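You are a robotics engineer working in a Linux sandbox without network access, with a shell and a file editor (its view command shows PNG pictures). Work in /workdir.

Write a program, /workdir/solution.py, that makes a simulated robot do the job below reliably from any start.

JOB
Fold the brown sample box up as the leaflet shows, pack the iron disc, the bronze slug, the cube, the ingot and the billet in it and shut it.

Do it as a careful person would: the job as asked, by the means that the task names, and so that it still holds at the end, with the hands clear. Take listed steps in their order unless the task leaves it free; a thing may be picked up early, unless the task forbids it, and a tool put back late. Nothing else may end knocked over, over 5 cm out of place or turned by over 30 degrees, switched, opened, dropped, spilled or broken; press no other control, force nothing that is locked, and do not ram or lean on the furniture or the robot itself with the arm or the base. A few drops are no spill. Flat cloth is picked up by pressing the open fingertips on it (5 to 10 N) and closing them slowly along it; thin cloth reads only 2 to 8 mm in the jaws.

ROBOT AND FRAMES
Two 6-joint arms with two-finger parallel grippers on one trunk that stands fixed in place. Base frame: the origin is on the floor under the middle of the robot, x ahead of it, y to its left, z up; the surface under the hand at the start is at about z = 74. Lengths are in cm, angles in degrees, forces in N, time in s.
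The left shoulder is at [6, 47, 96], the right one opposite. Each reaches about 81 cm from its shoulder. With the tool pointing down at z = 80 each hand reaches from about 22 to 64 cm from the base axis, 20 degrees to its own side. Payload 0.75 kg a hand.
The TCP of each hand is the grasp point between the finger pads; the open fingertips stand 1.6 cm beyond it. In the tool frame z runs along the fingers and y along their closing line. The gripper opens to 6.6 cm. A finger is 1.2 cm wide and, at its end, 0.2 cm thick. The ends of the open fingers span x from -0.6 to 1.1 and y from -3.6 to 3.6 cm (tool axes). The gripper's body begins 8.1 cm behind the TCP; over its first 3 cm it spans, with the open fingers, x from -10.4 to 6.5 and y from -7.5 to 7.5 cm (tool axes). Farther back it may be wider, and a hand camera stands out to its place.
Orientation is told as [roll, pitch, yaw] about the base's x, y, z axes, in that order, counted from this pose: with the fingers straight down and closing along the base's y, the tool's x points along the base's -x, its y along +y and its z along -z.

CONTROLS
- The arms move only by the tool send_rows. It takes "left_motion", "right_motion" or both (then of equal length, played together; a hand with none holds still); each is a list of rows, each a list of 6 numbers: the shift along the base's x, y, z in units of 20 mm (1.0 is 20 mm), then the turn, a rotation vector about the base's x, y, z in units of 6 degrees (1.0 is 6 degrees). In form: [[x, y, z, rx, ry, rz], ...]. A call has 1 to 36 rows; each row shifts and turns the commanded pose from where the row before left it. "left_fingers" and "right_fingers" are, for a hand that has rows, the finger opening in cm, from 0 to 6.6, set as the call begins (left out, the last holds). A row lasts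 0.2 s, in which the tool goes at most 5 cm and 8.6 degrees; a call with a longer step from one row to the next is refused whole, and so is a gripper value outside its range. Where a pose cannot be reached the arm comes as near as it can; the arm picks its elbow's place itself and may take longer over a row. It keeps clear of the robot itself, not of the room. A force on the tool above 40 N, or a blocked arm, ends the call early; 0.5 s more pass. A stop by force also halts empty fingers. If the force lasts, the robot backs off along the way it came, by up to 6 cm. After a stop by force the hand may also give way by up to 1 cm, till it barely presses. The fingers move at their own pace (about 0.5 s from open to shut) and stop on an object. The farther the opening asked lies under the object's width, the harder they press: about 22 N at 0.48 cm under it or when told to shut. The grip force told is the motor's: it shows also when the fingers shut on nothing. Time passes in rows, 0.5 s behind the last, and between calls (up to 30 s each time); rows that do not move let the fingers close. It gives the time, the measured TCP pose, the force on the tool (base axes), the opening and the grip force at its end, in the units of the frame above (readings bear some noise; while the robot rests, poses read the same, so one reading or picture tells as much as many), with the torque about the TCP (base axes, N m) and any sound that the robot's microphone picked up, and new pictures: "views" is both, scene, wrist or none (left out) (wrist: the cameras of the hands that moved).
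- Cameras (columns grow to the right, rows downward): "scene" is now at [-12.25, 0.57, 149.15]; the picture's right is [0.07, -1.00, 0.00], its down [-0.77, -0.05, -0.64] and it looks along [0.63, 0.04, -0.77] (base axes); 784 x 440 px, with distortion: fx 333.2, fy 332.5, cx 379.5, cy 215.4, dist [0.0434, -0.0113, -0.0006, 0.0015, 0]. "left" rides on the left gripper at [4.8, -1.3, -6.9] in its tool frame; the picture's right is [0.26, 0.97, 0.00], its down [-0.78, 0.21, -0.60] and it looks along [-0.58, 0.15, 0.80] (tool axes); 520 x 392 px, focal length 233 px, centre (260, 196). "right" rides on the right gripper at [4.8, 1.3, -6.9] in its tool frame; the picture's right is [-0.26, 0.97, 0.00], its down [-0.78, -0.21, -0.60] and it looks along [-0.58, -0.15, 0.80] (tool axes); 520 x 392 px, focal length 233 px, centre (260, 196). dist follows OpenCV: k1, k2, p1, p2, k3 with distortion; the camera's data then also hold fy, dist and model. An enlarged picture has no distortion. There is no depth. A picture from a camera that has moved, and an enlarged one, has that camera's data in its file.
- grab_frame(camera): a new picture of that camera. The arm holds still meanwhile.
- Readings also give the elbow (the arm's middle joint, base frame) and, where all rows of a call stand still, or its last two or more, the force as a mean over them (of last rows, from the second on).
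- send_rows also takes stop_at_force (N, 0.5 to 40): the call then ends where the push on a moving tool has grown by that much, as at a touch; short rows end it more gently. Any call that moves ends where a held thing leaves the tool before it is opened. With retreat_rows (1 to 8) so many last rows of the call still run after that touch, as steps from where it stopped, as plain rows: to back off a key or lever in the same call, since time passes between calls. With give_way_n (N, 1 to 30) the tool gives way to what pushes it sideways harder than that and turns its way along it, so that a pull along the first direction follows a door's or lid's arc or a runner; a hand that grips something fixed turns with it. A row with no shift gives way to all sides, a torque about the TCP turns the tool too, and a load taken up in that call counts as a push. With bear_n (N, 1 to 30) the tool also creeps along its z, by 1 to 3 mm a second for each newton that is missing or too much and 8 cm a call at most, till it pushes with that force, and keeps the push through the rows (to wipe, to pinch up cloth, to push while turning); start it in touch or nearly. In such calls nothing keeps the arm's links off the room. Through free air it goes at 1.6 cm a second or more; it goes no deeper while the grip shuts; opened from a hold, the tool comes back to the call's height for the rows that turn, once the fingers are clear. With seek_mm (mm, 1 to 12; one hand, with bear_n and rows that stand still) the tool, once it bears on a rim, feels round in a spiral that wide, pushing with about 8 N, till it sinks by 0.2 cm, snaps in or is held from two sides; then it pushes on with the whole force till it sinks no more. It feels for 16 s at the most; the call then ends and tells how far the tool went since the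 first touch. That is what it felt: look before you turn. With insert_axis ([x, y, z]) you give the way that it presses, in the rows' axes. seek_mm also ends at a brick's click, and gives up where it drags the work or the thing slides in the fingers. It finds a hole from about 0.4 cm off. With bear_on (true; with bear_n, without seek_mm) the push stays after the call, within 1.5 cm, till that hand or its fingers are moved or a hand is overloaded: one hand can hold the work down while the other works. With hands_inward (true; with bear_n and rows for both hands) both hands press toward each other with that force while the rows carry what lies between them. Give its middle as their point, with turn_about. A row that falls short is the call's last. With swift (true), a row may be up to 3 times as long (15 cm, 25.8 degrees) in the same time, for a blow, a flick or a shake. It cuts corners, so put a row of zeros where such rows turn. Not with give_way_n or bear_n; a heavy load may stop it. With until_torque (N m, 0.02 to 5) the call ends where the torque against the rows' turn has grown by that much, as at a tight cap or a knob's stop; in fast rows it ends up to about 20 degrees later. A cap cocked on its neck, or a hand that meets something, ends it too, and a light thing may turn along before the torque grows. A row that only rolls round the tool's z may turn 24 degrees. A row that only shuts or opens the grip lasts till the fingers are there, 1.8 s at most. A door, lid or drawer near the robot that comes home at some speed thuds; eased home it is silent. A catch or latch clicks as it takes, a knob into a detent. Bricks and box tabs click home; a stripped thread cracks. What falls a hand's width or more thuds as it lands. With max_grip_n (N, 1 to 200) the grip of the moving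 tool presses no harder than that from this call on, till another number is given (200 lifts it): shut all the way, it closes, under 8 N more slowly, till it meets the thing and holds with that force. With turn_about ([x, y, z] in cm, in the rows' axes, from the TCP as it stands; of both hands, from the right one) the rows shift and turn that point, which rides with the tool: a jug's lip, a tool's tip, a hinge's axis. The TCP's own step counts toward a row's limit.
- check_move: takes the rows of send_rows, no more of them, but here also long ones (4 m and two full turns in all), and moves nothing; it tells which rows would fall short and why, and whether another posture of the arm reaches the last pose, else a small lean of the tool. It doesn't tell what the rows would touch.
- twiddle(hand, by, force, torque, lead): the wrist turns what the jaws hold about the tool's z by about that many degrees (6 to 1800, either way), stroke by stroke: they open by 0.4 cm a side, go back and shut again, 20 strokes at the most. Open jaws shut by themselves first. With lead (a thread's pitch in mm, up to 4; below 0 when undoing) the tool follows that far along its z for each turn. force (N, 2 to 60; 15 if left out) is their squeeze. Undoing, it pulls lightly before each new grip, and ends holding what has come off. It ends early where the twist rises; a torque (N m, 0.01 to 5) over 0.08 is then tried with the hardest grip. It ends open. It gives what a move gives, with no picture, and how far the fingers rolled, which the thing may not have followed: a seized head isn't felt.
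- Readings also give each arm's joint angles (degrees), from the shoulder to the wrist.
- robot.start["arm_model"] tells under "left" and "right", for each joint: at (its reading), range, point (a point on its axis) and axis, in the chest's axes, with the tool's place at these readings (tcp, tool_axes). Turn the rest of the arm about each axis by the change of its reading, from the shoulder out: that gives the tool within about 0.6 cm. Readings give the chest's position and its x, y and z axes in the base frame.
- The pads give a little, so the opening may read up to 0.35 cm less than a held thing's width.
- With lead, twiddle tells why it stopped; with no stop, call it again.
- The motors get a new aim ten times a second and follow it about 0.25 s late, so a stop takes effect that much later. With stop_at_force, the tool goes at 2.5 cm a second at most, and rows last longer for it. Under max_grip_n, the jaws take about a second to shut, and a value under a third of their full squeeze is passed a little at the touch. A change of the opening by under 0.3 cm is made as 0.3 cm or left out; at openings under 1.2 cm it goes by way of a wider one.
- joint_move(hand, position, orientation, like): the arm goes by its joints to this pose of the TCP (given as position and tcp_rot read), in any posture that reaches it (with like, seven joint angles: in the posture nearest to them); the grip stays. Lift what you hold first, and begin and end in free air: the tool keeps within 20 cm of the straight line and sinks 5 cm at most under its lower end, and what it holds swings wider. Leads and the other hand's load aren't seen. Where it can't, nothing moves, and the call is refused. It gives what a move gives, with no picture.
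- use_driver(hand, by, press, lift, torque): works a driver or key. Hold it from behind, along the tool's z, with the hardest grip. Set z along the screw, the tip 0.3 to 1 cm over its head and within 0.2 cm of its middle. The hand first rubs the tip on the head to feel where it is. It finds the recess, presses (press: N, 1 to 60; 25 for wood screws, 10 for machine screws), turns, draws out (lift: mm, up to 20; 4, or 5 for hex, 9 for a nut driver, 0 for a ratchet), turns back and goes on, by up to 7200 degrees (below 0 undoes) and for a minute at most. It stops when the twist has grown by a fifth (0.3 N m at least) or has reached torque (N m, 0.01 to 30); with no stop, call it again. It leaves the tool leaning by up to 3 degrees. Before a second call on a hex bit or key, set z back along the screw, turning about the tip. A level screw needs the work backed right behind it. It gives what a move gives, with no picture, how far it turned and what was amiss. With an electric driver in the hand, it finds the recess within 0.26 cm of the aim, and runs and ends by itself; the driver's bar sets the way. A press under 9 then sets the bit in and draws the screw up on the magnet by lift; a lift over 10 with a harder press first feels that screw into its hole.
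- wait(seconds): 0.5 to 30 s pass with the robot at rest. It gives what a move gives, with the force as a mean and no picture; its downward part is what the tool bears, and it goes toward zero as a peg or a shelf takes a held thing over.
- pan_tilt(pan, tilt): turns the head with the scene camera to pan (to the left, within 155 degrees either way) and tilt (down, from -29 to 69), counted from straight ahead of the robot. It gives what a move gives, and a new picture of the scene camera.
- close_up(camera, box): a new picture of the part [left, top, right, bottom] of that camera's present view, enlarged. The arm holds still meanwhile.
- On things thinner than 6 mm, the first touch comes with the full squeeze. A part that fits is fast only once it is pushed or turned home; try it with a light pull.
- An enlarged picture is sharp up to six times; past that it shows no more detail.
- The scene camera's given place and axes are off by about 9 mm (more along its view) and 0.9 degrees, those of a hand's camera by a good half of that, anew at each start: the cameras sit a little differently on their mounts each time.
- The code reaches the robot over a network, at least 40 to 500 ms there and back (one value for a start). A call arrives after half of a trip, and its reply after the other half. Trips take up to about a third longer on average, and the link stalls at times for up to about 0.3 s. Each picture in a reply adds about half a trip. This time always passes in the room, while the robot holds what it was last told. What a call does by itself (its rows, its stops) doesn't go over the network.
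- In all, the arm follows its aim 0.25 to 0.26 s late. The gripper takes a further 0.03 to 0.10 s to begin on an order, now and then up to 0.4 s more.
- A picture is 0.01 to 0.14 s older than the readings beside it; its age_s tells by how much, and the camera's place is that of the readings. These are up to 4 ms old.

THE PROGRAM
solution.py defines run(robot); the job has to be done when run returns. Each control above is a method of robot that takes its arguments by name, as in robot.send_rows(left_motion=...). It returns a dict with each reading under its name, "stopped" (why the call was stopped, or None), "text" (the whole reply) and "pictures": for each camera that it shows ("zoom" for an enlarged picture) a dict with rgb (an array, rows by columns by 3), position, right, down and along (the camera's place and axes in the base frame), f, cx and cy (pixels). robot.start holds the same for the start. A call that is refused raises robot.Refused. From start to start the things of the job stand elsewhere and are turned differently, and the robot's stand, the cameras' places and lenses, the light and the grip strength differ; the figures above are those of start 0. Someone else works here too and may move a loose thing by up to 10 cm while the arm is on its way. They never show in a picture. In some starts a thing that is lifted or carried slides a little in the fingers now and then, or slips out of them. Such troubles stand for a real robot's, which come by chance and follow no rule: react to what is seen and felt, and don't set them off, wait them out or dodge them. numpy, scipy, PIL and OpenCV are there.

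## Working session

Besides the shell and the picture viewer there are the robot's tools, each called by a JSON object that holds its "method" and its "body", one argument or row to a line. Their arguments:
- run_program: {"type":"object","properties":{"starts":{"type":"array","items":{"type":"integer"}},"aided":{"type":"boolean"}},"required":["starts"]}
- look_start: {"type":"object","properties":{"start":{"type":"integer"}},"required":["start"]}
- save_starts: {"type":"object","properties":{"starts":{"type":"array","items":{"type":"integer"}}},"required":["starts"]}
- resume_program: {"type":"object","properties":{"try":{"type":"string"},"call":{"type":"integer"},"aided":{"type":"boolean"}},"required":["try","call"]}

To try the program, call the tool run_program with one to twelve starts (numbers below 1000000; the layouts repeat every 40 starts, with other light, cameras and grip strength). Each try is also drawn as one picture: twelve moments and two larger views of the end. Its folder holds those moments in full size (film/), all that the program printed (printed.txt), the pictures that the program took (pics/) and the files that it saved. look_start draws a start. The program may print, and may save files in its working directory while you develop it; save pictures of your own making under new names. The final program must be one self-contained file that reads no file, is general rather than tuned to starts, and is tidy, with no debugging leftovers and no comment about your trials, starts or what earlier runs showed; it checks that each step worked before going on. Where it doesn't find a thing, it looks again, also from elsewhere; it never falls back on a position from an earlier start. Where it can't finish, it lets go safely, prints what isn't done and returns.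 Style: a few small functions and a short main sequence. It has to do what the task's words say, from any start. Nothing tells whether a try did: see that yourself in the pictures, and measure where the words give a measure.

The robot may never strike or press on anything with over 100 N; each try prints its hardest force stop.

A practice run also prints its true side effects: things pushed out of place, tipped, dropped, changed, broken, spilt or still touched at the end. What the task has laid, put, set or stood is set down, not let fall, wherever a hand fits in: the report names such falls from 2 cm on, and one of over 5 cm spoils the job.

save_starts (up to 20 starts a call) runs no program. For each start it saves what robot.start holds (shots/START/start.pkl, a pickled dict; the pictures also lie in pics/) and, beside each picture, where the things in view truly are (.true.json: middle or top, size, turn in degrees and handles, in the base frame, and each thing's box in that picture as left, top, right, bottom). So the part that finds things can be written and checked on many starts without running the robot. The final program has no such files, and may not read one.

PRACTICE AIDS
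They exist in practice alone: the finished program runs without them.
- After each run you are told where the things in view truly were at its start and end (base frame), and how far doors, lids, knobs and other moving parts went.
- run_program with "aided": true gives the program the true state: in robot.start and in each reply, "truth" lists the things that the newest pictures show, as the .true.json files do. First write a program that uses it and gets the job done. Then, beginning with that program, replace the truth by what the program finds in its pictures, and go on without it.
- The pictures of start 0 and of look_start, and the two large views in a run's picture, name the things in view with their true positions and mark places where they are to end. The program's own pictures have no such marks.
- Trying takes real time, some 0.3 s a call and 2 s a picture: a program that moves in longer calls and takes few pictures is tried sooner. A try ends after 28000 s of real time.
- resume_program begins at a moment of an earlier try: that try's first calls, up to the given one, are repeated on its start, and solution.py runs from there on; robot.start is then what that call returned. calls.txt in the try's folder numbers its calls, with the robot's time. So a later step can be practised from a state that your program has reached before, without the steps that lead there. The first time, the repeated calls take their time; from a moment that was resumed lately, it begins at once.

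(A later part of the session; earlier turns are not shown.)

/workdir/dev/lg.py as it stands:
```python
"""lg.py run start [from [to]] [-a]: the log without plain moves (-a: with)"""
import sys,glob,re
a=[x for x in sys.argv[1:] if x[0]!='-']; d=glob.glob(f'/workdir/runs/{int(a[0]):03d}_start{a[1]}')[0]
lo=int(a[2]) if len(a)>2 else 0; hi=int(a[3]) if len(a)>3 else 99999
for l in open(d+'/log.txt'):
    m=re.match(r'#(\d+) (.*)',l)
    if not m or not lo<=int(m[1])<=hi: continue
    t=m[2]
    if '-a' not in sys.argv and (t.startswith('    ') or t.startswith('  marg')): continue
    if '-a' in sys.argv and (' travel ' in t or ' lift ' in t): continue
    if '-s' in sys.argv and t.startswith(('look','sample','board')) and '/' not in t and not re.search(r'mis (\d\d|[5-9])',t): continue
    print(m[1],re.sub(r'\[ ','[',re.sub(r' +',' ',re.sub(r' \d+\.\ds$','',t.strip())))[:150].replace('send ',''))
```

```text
truly, at the start (base frame, cm): brown sample box middle [40.3, -19.9, 74.1], turned -179.0 degrees; iron disc middle [47.8, 10.4, 75.9], turned -101.0 degrees; brown sample box inside top [40.3, -20.1, 74.3], turned -179.0 degrees; bronze slug middle [43.4, 18.3, 75.9], turned -94.0 degrees; cube middle [39.4, 10.2, 76.0], turned -87.0 degrees; ingot middle [35.0, 18.1, 75.9], turned -80.0 degrees; billet middle [31.0, 10.0, 75.9], turned -73.0 degrees; round robin board middle [39.2, 14.2, 74.5], turned -89.0 degrees; brown sample box inner wall middle [40.1, -4.4, 74.1], turned to 0.0 degrees (shut 90.0, open 0.0); brown sample box wall top middle [40.1, -6.9, 74.1], turned to -0.0 degrees (shut 90.0, open 0.0); brown sample box right side middle [28.9, -20.1, 74.1], turned to 0.0 degrees (shut 90.0, open 0.0); brown sample box right front ear middle [28.7, -9.4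, 74.1], turned to -0.0 degrees (shut 90.0, open 0.0); brown sample box front wall middle [40.1, -9.5, 74.1], turned to -0.0 degrees (shut 90.0, open 0.0); brown sample box right back ear middle [29.0, -30.5, 74.1], turned to 0.0 degrees (shut 90.0, open 0.0); brown sample box left front ear middle [51.5, -9.1, 74.1], turned to -0.0 degrees (shut 90.0, open 0.0); brown sample box back wall middle [40.4, -30.4, 74.1], turned to -0.0 degrees (shut 90.0, open 0.0)
truly, at the end (base frame, cm): brown sample box middle [37.3, 6.6, 74.1], turned 179.0 degrees; iron disc middle [40.4, 3.9, 75.2], turned -101.0 degrees; brown sample box inside top [37.3, 6.4, 74.3], turned 179.0 degrees; bronze slug middle [33.6, 4.1, 75.2], turned -93.0 degrees; cube middle [39.9, 16.2, 75.1], turned -84.0 degrees; ingot middle [37.2, 30.4, 75.9], turned -79.0 degrees; billet middle [33.2, 22.3, 75.9], turned -72.0 degrees; brown sample box lid flap middle [36.8, -19.7, 84.5], turned to 56.3 degrees (shut 90.0, open 0.0); round robin board middle [41.4, 26.5, 74.5], turned -88.0 degrees; brown sample box right lid wing middle [28.4, -11.9, 81.1], turned to 96.5 degrees (shut 90.0, open 0.0); brown sample box wall top middle [37.5, 14.4, 78.6], turned to 94.9 degrees (shut 90.0, open 0.0); brown sample box front wall middle [37.5, 14.8, 76.4], turned to 89.4 degrees (shut 90.0, open 0.0); brown sample box lid middle [36.9, -12.5, 79.5], turned to -1.4 degrees (shut 90.0, open 0.0); brown sample box inner wall middle [37.4, 14.1, 76.4], turned to 84.2 degrees (shut 90.0, open 0.0)
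truly, parts that move: brown sample box inner wall turns from 90 (shut) to 0 (open) degrees: 0 at the start, 0 to 109 on the way, 84.2 at the end; brown sample box wall top turns from 90 (shut) to 0 (open) degrees: -0 at the start, -0 to 97.6 on the way, 94.9 at the end; brown sample box right side turns from 90 (shut) to 0 (open) degrees: 0 at the start, 0 to 142 on the way, 89.9 at the end; brown sample box right front ear turns from 90 (shut) to 0 (open) degrees: -0 at the start, -16.3 to 126.3 on the way, 89.6 at the end; brown sample box front wall turns from 90 (shut) to 0 (open) degrees: -0 at the start, -0 to 89.9 on the way, 89.4 at the end; brown sample box right back ear turns from 90 (shut) to 0 (open) degrees: 0 at the start, -16.3 to 157.3 on the way, 90.4 at the end; brown sample box left front ear turns from 90 (shut) to 0 (open) degrees: -0 at the start, -12.1 to 128.3 on the way, 89.6 at the end; brown sample box back wall turns from 90 (shut) to 0 (open) degrees: -0 at the start, -1.4 to 82.9 on the way, 26.8 at the end
#95 retry lay the blank out; #338 crease the back wall: refused: it found no way there; nothing moved; #339 retry crease the back wall; #450 retry fold the left wing; #550 pack the cube: stopped in row 9 (left hand): the held thing left the tool; the commanded pose is now the measu; #558 retry pack the cube; #565 pack the cube: it has been moved; #573 retry pack the cube; #580 pack the cube: it has been moved; #588 retry pack the cube; #594 pack the cube: it has been moved; #602 retry pack the cube; #608 pack the cube: it has been moved; #616 retry pack the cube; #623 pack the cube: it has been moved; #631 retry pack the cube; #637 pack the cube: it has been moved; #645 retry pack the cube; #651 pack the cube: it has been moved; #659 Stopped: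 could not pack the cube.  Not done: pack, shut, put board back | real 2017s

start 118: the program ran to its end; ended at 952 s after 605 calls; force stops 0; side effects: none; picture: runs/111_start118/film.png
truly, at the start (base frame, cm): brown sample box middle [37.9, -19.1, 74.1], turned 150.0 degrees; iron disc middle [31.4, 13.1, 75.9], turned 133.0 degrees; brown sample box inside top [37.8, -19.3, 74.3], turned 150.0 degrees; bronze slug middle [40.4, 11.9, 75.9], turned 140.0 degrees; cube middle [36.3, 19.9, 76.0], turned 147.0 degrees; ingot middle [45.2, 18.8, 75.9], turned 154.0 degrees; billet middle [41.1, 26.8, 75.9], turned 161.0 degrees; brown sample box right front ear middle [33.3, -4.2, 74.1], turned to -0.0 degrees (shut 90.0, open 0.0); brown sample box right side middle [28.0, -13.5, 74.1], turned to 0.0 degrees (shut 90.0, open 0.0); brown sample box front wall middle [43.0, -10.1, 74.1], turned to -0.0 degrees (shut 90.0, open 0.0); brown sample box wall top middle [44.3, -7.8, 74.1], turned to -0.0 degrees (shut 90.0, open 0.0); round robin board middle [39.6, 17.7, 74.5], turned 145.0 degrees; brown sample box inner wall middle [45.6, -5.6, 74.1], turned to 0.0 degrees (shut 90.0, open 0.0); brown sample box right back ear middle [22.9, -22.5, 74.1], turned to 0.0 degrees (shut 90.0, open 0.0); brown sample box back wall middle [32.7, -28.2, 74.1], turned to -0.0 degrees (shut 90.0, open 0.0); brown sample box left front ear middle [53.1, -15.5, 74.1], turned to -0.0 degrees (shut 90.0, open 0.0)
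truly, at the end (base frame, cm): brown sample box middle [36.9, -17.7, 74.1], turned -180.0 degrees; iron disc middle [40.3, -19.8, 75.2], turned 136.0 degrees; brown sample box inside top [36.9, -17.9, 74.3], turned -180.0 degrees; bronze slug middle [33.3, -20.1, 75.2], turned 140.0 degrees; ingot middle [41.4, -14.8, 75.2], turned -90.0 degrees; brown sample box right back ear middle [30.3, -25.6, 76.4], turned to 89.4 degrees (shut 90.0, open 0.0); brown sample box back wall middle [36.9, -26.0, 76.4], turned to 87.4 degrees (shut 90.0, open 0.0); brown sample box right lid wing middle [28.3, -18.2, 76.6], turned to 94.5 degrees (shut 90.0, open 0.0); brown sample box left back ear middle [43.5, -25.6, 76.4], turned to 89.4 degrees (shut 90.0, open 0.0); brown sample box lid middle [36.9, -18.4, 78.3], turned to 95.1 degrees (shut 90.0, open 0.0); brown sample box right side middle [27.8, -17.8, 76.4], turned to 90.5 degrees (shut 90.0, open 0.0); round robin board middle [38.8, 17.3, 74.5], turned 146.0 degrees; brown sample box left lid wing middle [45.4, -18.2, 76.6], turned to 96.5 degrees (shut 90.0, open 0.0); brown sample box left side middle [46.0, -17.7, 76.4], turned to 89.8 degrees (shut 90.0, open 0.0)
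truly, parts that move: brown sample box right front ear turns from 90 (shut) to 0 (open) degrees: -0 at the start, -22.2 to 127.3 on the way, 89.6 at the end; brown sample box right side turns from 90 (shut) to 0 (open) degrees: 0 at the start, 0 to 144.1 on the way, 90.5 at the end; brown sample box front wall turns from 90 (shut) to 0 (open) degrees: -0 at the start, -0 to 90 on the way, 89.4 at the end; brown sample box wall top turns from 90 (shut) to 0 (open) degrees: -0 at the start, -0 to 97.6 on the way, 94.7 at the end; brown sample box inner wall turns from 90 (shut) to 0 (open) degrees: 0 at the start, 0 to 108.8 on the way, 84.4 at the end; brown sample box right back ear turns from 90 (shut) to 0 (open) degrees: 0 at the start, -22.2 to 156.8 on the way, 89.4 at the end; brown sample box back wall turns from 90 (shut) to 0 (open) degrees: -0 at the start, -1.5 to 87.4 on the way, 87.4 at the end; brown sample box left front ear turns from 90 (shut) to 0 (open) degrees: -0 at the start, -11 to 128.8 on the way, 89.6 at the end
 | real 1932s

start 109: the program ran to its end; ended at 1422 s after 700 calls; force stops 0; side effects: none; picture: runs/111_start109/film.png
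truly, at the start (base frame, cm): brown sample box middle [36.4, -22.8, 74.1], turned 147.0 degrees; iron disc middle [34.5, 12.3, 75.9], turned 58.0 degrees; brown sample box inside top [36.3, -23.0, 74.3], turned 147.0 degrees; bronze slug middle [35.6, 3.3, 75.9], turned 65.0 degrees; cube middle [42.3, 9.3, 76.0], turned 72.0 degrees; ingot middle [43.5, 0.4, 75.9], turned 79.0 degrees; billet middle [50.2, 6.4, 75.9], turned 86.0 degrees; brown sample box front wall middle [42.0, -14.1, 74.1], turned to -0.0 degrees (shut 90.0, open 0.0); brown sample box wall top middle [43.5, -11.9, 74.1], turned to -0.0 degrees (shut 90.0, open 0.0); brown sample box left side middle [46.0, -29.0, 74.1], turned to 0.0 degrees (shut 90.0, open 0.0); brown sample box inner wall middle [44.8, -9.7, 74.1], turned to 0.0 degrees (shut 90.0, open 0.0); brown sample box left front ear middle [51.8, -20.0, 74.1], turned to -0.0 degrees (shut 90.0, open 0.0); round robin board middle [41.0, 5.6, 74.5], turned 70.0 degrees; brown sample box right side middle [26.8, -16.6, 74.1], turned to 0.0 degrees (shut 90.0, open 0.0); brown sample box back wall middle [30.7, -31.6, 74.1], turned to -0.0 degrees (shut 90.0, open 0.0); brown sample box right front ear middle [32.6, -7.7, 74.1], turned to -0.0 degrees (shut 90.0, open 0.0)
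truly, at the end (base frame, cm): brown sample box middle [37.0, -17.9, 74.1], turned -180.0 degrees; iron disc middle [40.4, -20.2, 75.2], turned 64.0 degrees; brown sample box inside top [37.0, -18.1, 74.3], turned -180.0 degrees; bronze slug middle [33.3, -20.2, 75.2], turned 65.0 degrees; cube middle [37.1, -14.6, 75.3], turned 91.0 degrees; ingot middle [41.7, -14.6, 75.2], turned 89.0 degrees; brown sample box right back ear middle [30.4, -25.8, 76.4], turned to 89.4 degrees (shut 90.0, open 0.0); brown sample box back wall middle [37.0, -26.2, 76.4], turned to 87.4 degrees (shut 90.0, open 0.0); brown sample box right lid wing middle [28.6, -18.5, 76.6], turned to 101.2 degrees (shut 90.0, open 0.0); brown sample box left back ear middle [43.7, -25.7, 76.4], turned to 89.4 degrees (shut 90.0, open 0.0); brown sample box lid middle [37.0, -18.6, 78.3], turned to 95.1 degrees (shut 90.0, open 0.0); brown sample box right side middle [27.9, -18.0, 76.4], turned to 90.4 degrees (shut 90.0, open 0.0); brown sample box left lid wing middle [45.5, -18.4, 76.6], turned to 95.8 degrees (shut 90.0, open 0.0); brown sample box left side middle [46.1, -17.9, 76.4], turned to 89.7 degrees (shut 90.0, open 0.0)
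truly, parts that move: brown sample box front wall turns from 90 (shut) to 0 (open) degrees: -0 at the start, -0 to 90.5 on the way, 89.4 at the end; brown sample box wall top turns from 90 (shut) to 0 (open) degrees: -0 at the start, -0 to 97.5 on the way, 93.8 at the end; brown sample box left side turns from 90 (shut) to 0 (open) degrees: 0 at the start, -0.8 to 140.1 on the way, 89.7 at the end; brown sample box inner wall turns from 90 (shut) to 0 (open) degrees: 0 at the start, 0 to 109.9 on the way, 85.3 at the end; brown sample box left front ear turns from 90 (shut) to 0 (open) degrees: -0 at the start, -11.7 to 130.6 on the way, 89.6 at the end; brown sample box right side turns from 90 (shut) to 0 (open) degrees: 0 at the start, 0 to 141.1 on the way, 90.4 at the end; brown sample box back wall turns from 90 (shut) to 0 (open) degrees: -0 at the start, -1.4 to 87.5 on the way, 87.4 at the end; brown sample box right front ear turns from 90 (shut) to 0 (open) degrees: -0 at the start, -14 to 127.1 on the way, 89.6 at the end
#154 crease the right side: the ear is not between the fingers; #162 retry crease the right side; #181 crease the right side: the ear is not between the fingers; #189 retry crease the right side; #446 fold the right wing: stopped in row 16 (right hand): the held thing left the tool; the commanded pose is now t; #461 retry fold the right wing; #564 pack the iron disc: stopped in row 5 (left hand): the held thing left the tool; the commanded pose is now the ; #572 retry pack the iron disc | real 2450s
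```

```bash
cd /workdir && ls runs | tail -20 && python3 dev/lg.py 111 160 540 670 | head -200
```

```text
104_start36
104_start37
104_start38
104_start39
104_start68
104_start70
104_start93
104_start95
111_start109
111_start118
111_start128
111_start160
111_start166
111_start177
111_start190
111_start196
111_start203
111_start207
111_start215
111_start32
540 look 37.1 6.8 179.3 d[-0.18 0.18 0.31] mis 8.9
540 STEP pack the cube t=869
542 board [41.22 26.68] 92 [-0.18 0.18]
543 match cube scene 0.77 [-0.3 0.2]
543 sample cube [41.28 22.72 75. ] [-0.32 0.22]
545 match cube scene 0.74 [-0.3 0.2]
546 look 37.2 6.9 180.3 d[-0.14 0.32 1.34] mis 0.9
550 STOP send_rows stopped in row 9 (left hand): the held thing left the tool; the commanded pose is now the measured one
550 PRINT pack the cube: stopped in row 9 (left hand): the held thing left the tool; the commanded pose is now the measured one
558 look 37.1 6.8 179.3 d[-0.17 0.17 0.31] mis 10.3
558 RETRY pack the cube
560 board [41.2 26.68] 92 [-0.2 0.18]
561 match cube scene 0.14 [-3.6 11.2]
562 match cube scene 0.57 [-0.9 0.1]
562 sample cube [39.73 16.57 74. ] [-0.17 0.37]
564 match cube scene 0.38 [-1. 0.4]
565 match cube hand 0.24 [-0.6 0.7]
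565 PRINT pack the cube: it has been moved
573 look 37.2 6.9 180.3 d[-0.13 0.34 1.27] mis 2.6
573 RETRY pack the cube
575 board [41.22 26.67] 92 [-0.18 0.17]
576 match cube scene 0.45 [-1. 0.4]
577 match cube scene 0.54 [-0.9 0.2]
577 sample cube [39.67 16.6 74. ] [-0.23 0.4 ]
579 match cube scene 0.40 [-0.9 0.3]
580 match cube hand 0.19 [-0.4 0.6]
580 PRINT pack the cube: it has been moved
588 look 37.2 6.9 180.4 d[-0.15 0.32 1.36] mis 2.6
588 RETRY pack the cube
590 board [41.22 26.67] 92 [-0.18 0.17]
591 match cube scene 0.46 [-0.9 0.3]
591 sample cube [39.7 16.73 74. ] [-0.2 0.53]
593 match cube scene 0.39 [-0.9 0.3]
594 match cube hand 0.18 [-0.5 0.5]
594 PRINT pack the cube: it has been moved
602 look 37.1 6.8 179.4 d[-0.17 0.17 0.37] mis 10.1
602 RETRY pack the cube
604 board [41.2 26.7] 92 [-0.2 0.2]
605 match cube scene 0.47 [-0.9 0.3]
605 sample cube [39.72 16.77 74. ] [-0.18 0.57]
607 match cube scene 0.41 [-0.9 0.3]
608 match cube hand 0.17 [-0.1 0.5]
608 PRINT pack the cube: it has been moved
616 look 37.1 6.8 179.3 d[-0.17 0.17 0.28] mis 10.6
616 RETRY pack the cube
618 board [41.22 26.68] 92 [-0.18 0.18]
619 match cube scene 0.45 [-1. 0.4]
620 match cube scene 0.54 [-0.9 0.2]
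620 sample cube [39.68 16.61 74. ] [-0.22 0.41]
622 match cube scene 0.40 [-0.9 0.3]
623 match cube hand 0.18 [-0.4 0.6]
623 PRINT pack the cube: it has been moved
631 look 37.1 6.8 179.3 d[-0.17 0.16 0.27] mis 10.9
631 RETRY pack the cube
633 board [41.21 26.68] 92 [-0.19 0.18]
634 match cube scene 0.47 [-0.9 0.3]
634 sample cube [39.71 16.75 74. ] [-0.19 0.55]
636 match cube scene 0.42 [-0.9 0.3]
637 match cube hand 0.17 [-5.1 2.3]
637 PRINT pack the cube: it has been moved
645 look 37.1 6.8 179.3 d[-0.17 0.17 0.34] mis 10.2
645 RETRY pack the cube
647 board [41.22 26.68] 92 [-0.18 0.18]
648 match cube scene 0.45 [-0.9 0.3]
648 sample cube [39.73 16.79 74. ] [-0.17 0.59]
650 match cube scene 0.41 [-0.9 0.3]
651 match cube hand 0.19 [-0.2 0.2]
651 PRINT pack the cube: it has been moved
659 look 37.1 6.8 179.3 d[-0.17 0.16 0.28] mis 10.7
659 PRINT Stopped: could not pack the cube. Not done: pack, shut, put board back
```

```bash
cd /workdir && cat src/p7_main.py
```

```text
# ---------------------------------------------------------------- packing and shutting

FINGER = np.array([(.35, 0, 1.7, .4), (.3, .3, 0, .9), (0, .8, -2, 1.55), (0, .8, -4, 2.2)])
FINGER = np.vstack([np.linspace(a, b, 4) for a, b in zip(FINGER, FINGER[1:])])


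def finger_gap(things, T, width):
    """How far the fingers, taken as rows of growing spheres, stay from the things at each of the tool poses T."""
    centres = np.vstack([(FINGER[:, :3] + Y * width / 2) * (1, k, 1) for k in (1, -1)])
    return (things.query(apply(T, centres))[0] - np.tile(FINGER[:, 3], 2)).min(-1)


def top_face(name):
    rim = top_rim(name)[0][::4]
    return np.vstack([rim, rim * (.4, .4, 1)])


def clutter(g, name, level):
    """All that stands above this level and might be in the way of the named sample."""
    board = ground(np.arange(-8, 8.1, .5), np.arange(-12, 12.1, .5), 1).reshape(-1, 3)
    others = [apply(S, top_face(other)) for other, S in g.samples.items() if other != name]
    points = np.vstack([box_points(g.box, .5), apply(g.board, board), *others])
    return KDTree(points[points[:, 2] > level + .5])


def grasps(g, name):
    """The roomiest ways to take a sample: the tool's pose in the sample's frame, the width there and the opening."""
    kind, S, found = SAMPLES[name], g.samples[name], []
    things = clutter(g, name, S[2, 3])
    for turn in range(0, 360, 30 if kind.round else 90):
        across = kind.length if turn % 180 else kind.width
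        for tilt, spare in ((0, 2.2), (0, 1.3), (20, 2.2), (-20, 2.2), (20, 1.3), (-20, 1.3)):
            T, opening = tip(.4 * Z, rot(Z, turn) @ rot(Y, tilt) @ axes(-Z, Y)), min(6.6, across + spare)
            merit = min(finger_gap(things, S @ T, opening), .7) + .3 * spare + .05 * abs((S @ T)[0, 1])
            found.append((merit - .015 * abs(tilt) - .4 * (across > kind.width), T, across, opening))
    found.sort(key=lambda grasp: -grasp[0])
    return [grasp[1:] for grasp in found[:6] if grasp[0] > found[0][0] - .2]


def places(g, name, grasp, opening):
    """Poses in the box, near the sample's usual place, that leave room for it and the fingers; two opposite turns."""
    things, (x0, y0) = clutter(g, name, TABLE + CARD), SAMPLES[name].place
    x, y, yaw = np.mgrid[-10:11, -8:9, 0:180:30].reshape(3, -1)
    x, y, yaw = (v[(abs(x + x0) < 7) & (abs(y + y0) < 5.5)] for v in (x + x0, y + y0, yaw))
    for turn in (0, 180):
        spots = flat(x, y, yaw + turn, CARD)
        S = floor(g) @ spots
        gap = np.minimum(finger_gap(things, S @ grasp, opening), things.query(apply(S, top_face(name)))[0].min(1) - .2)
        askew = abs(yaw - 90) * (not SAMPLES[name].round)
        yield spots[np.argmax(np.minimum(gap, .4) - .1 * np.hypot(x - x0, y - y0) - .003 * askew)]


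def packed(g, name):
    return name in g.felt and within(floor(g), g.samples[name][:3, 3], (8, 7))


def pack_sample(g, name):
    """Carry a sample just over the wall and set it down on the box's floor."""
    h = g.left
    if (apart(floor(g), flat(37, 7, 180)) > (2.5, 12)).any():
        hold(g, h, 7, (37, 7), width=4)
        release(g, h)
    same_board(g)
    see_sample(g, name)

    def path(option):
        grasp, _, _, spot = option
        take, put = g.samples[name] @ grasp, floor(g) @ spot @ grasp
        entry = shift(put, -max(spot[1, 3] + 3, 0) * floor(g)[:3, 1] + 5.15 * Z)
        over = shift(take, (entry[2, 3] - take[2, 3]) * Z)
        return [shift(take, 9 * Z), take, over, blend(over, entry, .5), entry, shift(put, 2.8 * Z), put]
    options = [(grasp, across, opening, spot) for grasp, across, opening in grasps(g, name)
               for spot in places(g, name, grasp, across + .9)]
    options = [option for option in options if apart(g.samples[name], floor(g) @ option[3])[1] < 150]
    option = _, across, opening, _ = g.approach(h, path, options)
    S = g.samples[name]
    if not still_there(g, h, name):
        raise Trouble('it has been moved')
    g.samples[name] = shift(S, (g.samples[name] - S)[:3, 3])
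    look(g)
    _, take, *way, put = path(option)
    g.move(h, shift(take, 3.5 * Z), width=opening)
    g.move(h, take, step=.8)
    g.grip(h, 0)
    held = h.width
    if held < SAMPLES[name].width - .6:
        raise Trouble('it is not in the fingers')
    try:
        g.move(h, shift(take, 1.5 * Z), *way, shift(put, Z), step=3)
    except Trouble:
        if h.width > held - .5:
            g.move(h, shift(h.aim, (way[0][2, 3] + .5 - h.aim[2, 3]) * Z), way[0], take, step=1)
        raise
    g.move(h, put, step=.4)
    g.grip(h, held + .9)
    g.samples[name] = put @ inv(option[0])
    g.felt.add(name)
    lift(g, h, 12)
    park(g, h)
    look(g)
    see_sample(g, name)


def pack(g):
    hold(g, g.left, -3, (37, 7))
    release(g, g.left)
    for name in SAMPLES:
        see_sample(g, name)
    for name in SAMPLES:
        ensure(g, f'pack the {name}', lambda: packed(g, name), lambda: pack_sample(g, name), tries=8)


def shove(g, h, y, tilt):
    """Push the box to the right by its front wall."""
    def path(B, k):
        P = tip((0, -8.6, 1.5), rot(X, tilt) @ axes(-Z, k * X))
        return [B @ shift(P, (0, -1.9, 7.5)), B @ shift(P, -1.9 * Y), flat(37.5, y, 180) @ P]
    B, k = reach(g, h, path, (1, -1))
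    over, *way = path(B, k)
    g.move(h, shift(over, -4 * Z), width=6.6)
    g.move(h, *way, step=1)
    g.box.update(x=37.5, y=y, yaw=180)
    g.move(h, shift(h.aim, 2 * Y))
    lift(g, h)


def shut_lid(g):
    """One finger pushes the lid over from behind while the other tucks the flap in past the front wall."""
    h, width, pitch, inset = g.right, 6, 63, -6.1
    g.changing = {'back wall': (0, 87, 96), 'lid': (-3, 94, 100), 'flap': (30, 85, 110)}
    see_lid(g)
    start = lid_slope(g)

    def P(B, k, a, u, b, z=-.05):
        lid = B @ bend('back wall', min(a, 90)) @ bend('lid', max(a - 90, 0))
        return lid @ tip((0, 27.9 + u, z), rot(X, -b) @ axes(-Y, k * Z), -k * width / 2)
    way = [(start, 2, 8, -1.5), (start, -2.2, 8, -1.5)]
    way += [(a, -2.2, b) for a, b in np.linspace((start, 8), (100, pitch + 3), 16)]
    way += [(102, -3.2, pitch + 3), (104, -4.4, pitch + 2)] + [(a, inset, pitch) for a in np.linspace(106, 170, 18)]
    home = [(173, inset, pitch + 6), (176, inset, pitch + 16), (180, inset, 96)]
    B, k = reach(g, h, lambda B, k: [P(B, k, *w) for w in [(start, 9, 8, -1.5)] + way[::2] + home], (1, -1))
    g.move(h, *[P(B, k, *w) for w in way], width=width, step=1.5)
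    g.move(h, *[P(B, k, *w) for w in home], step=.7)
    g.move(h, (h.aim, -6 * Z))
    g.wait(4)
    lift(g, h, 6)


def shut(g):
    ensure(g, 'push the box before the right hand', lambda: g.box['y'] < -15, lambda: shove(g, g.left, -18, 35))
    ensure(g, 'shut the lid', lambda: g.box['back wall'] + g.box['lid'] > 175, lambda: shut_lid(g))


def put_board_back(g):
    home = g.board_home
    clear = apply(home, prism(BOARD, 1))[:, 1].min() - 10
    ensure(g, 'push the box out of the way', lambda: g.box['y'] < clear, lambda: shove(g, g.right, clear - 2, 20))
    ensure(g, 'put the board back', lambda: (apart(g.board, home) < (3.5, 15)).all(), lambda: slide_board(g, home, []))


def get_ready(g):
    for h in (g.left, g.right):
        park(g, h)
    g.eye = Eye(g)
    survey(g)
    calibrate(g)
    survey(g)
    g.board_home = g.board
    make_room(g)
    place_blank(g, 38, -7)


def run(robot):
    g = Rig(robot)
    to_do = [get_ready, fold, pack, shut, put_board_back]
    try:
        while to_do:
            to_do[0](g)
            to_do.pop(0)
    except (Trouble, Unfinished) as problem:
        let_go(g)
        print(f'Stopped: {problem}.  Not done:', ', '.join(step.__name__.replace('_', ' ') for step in to_do))
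```

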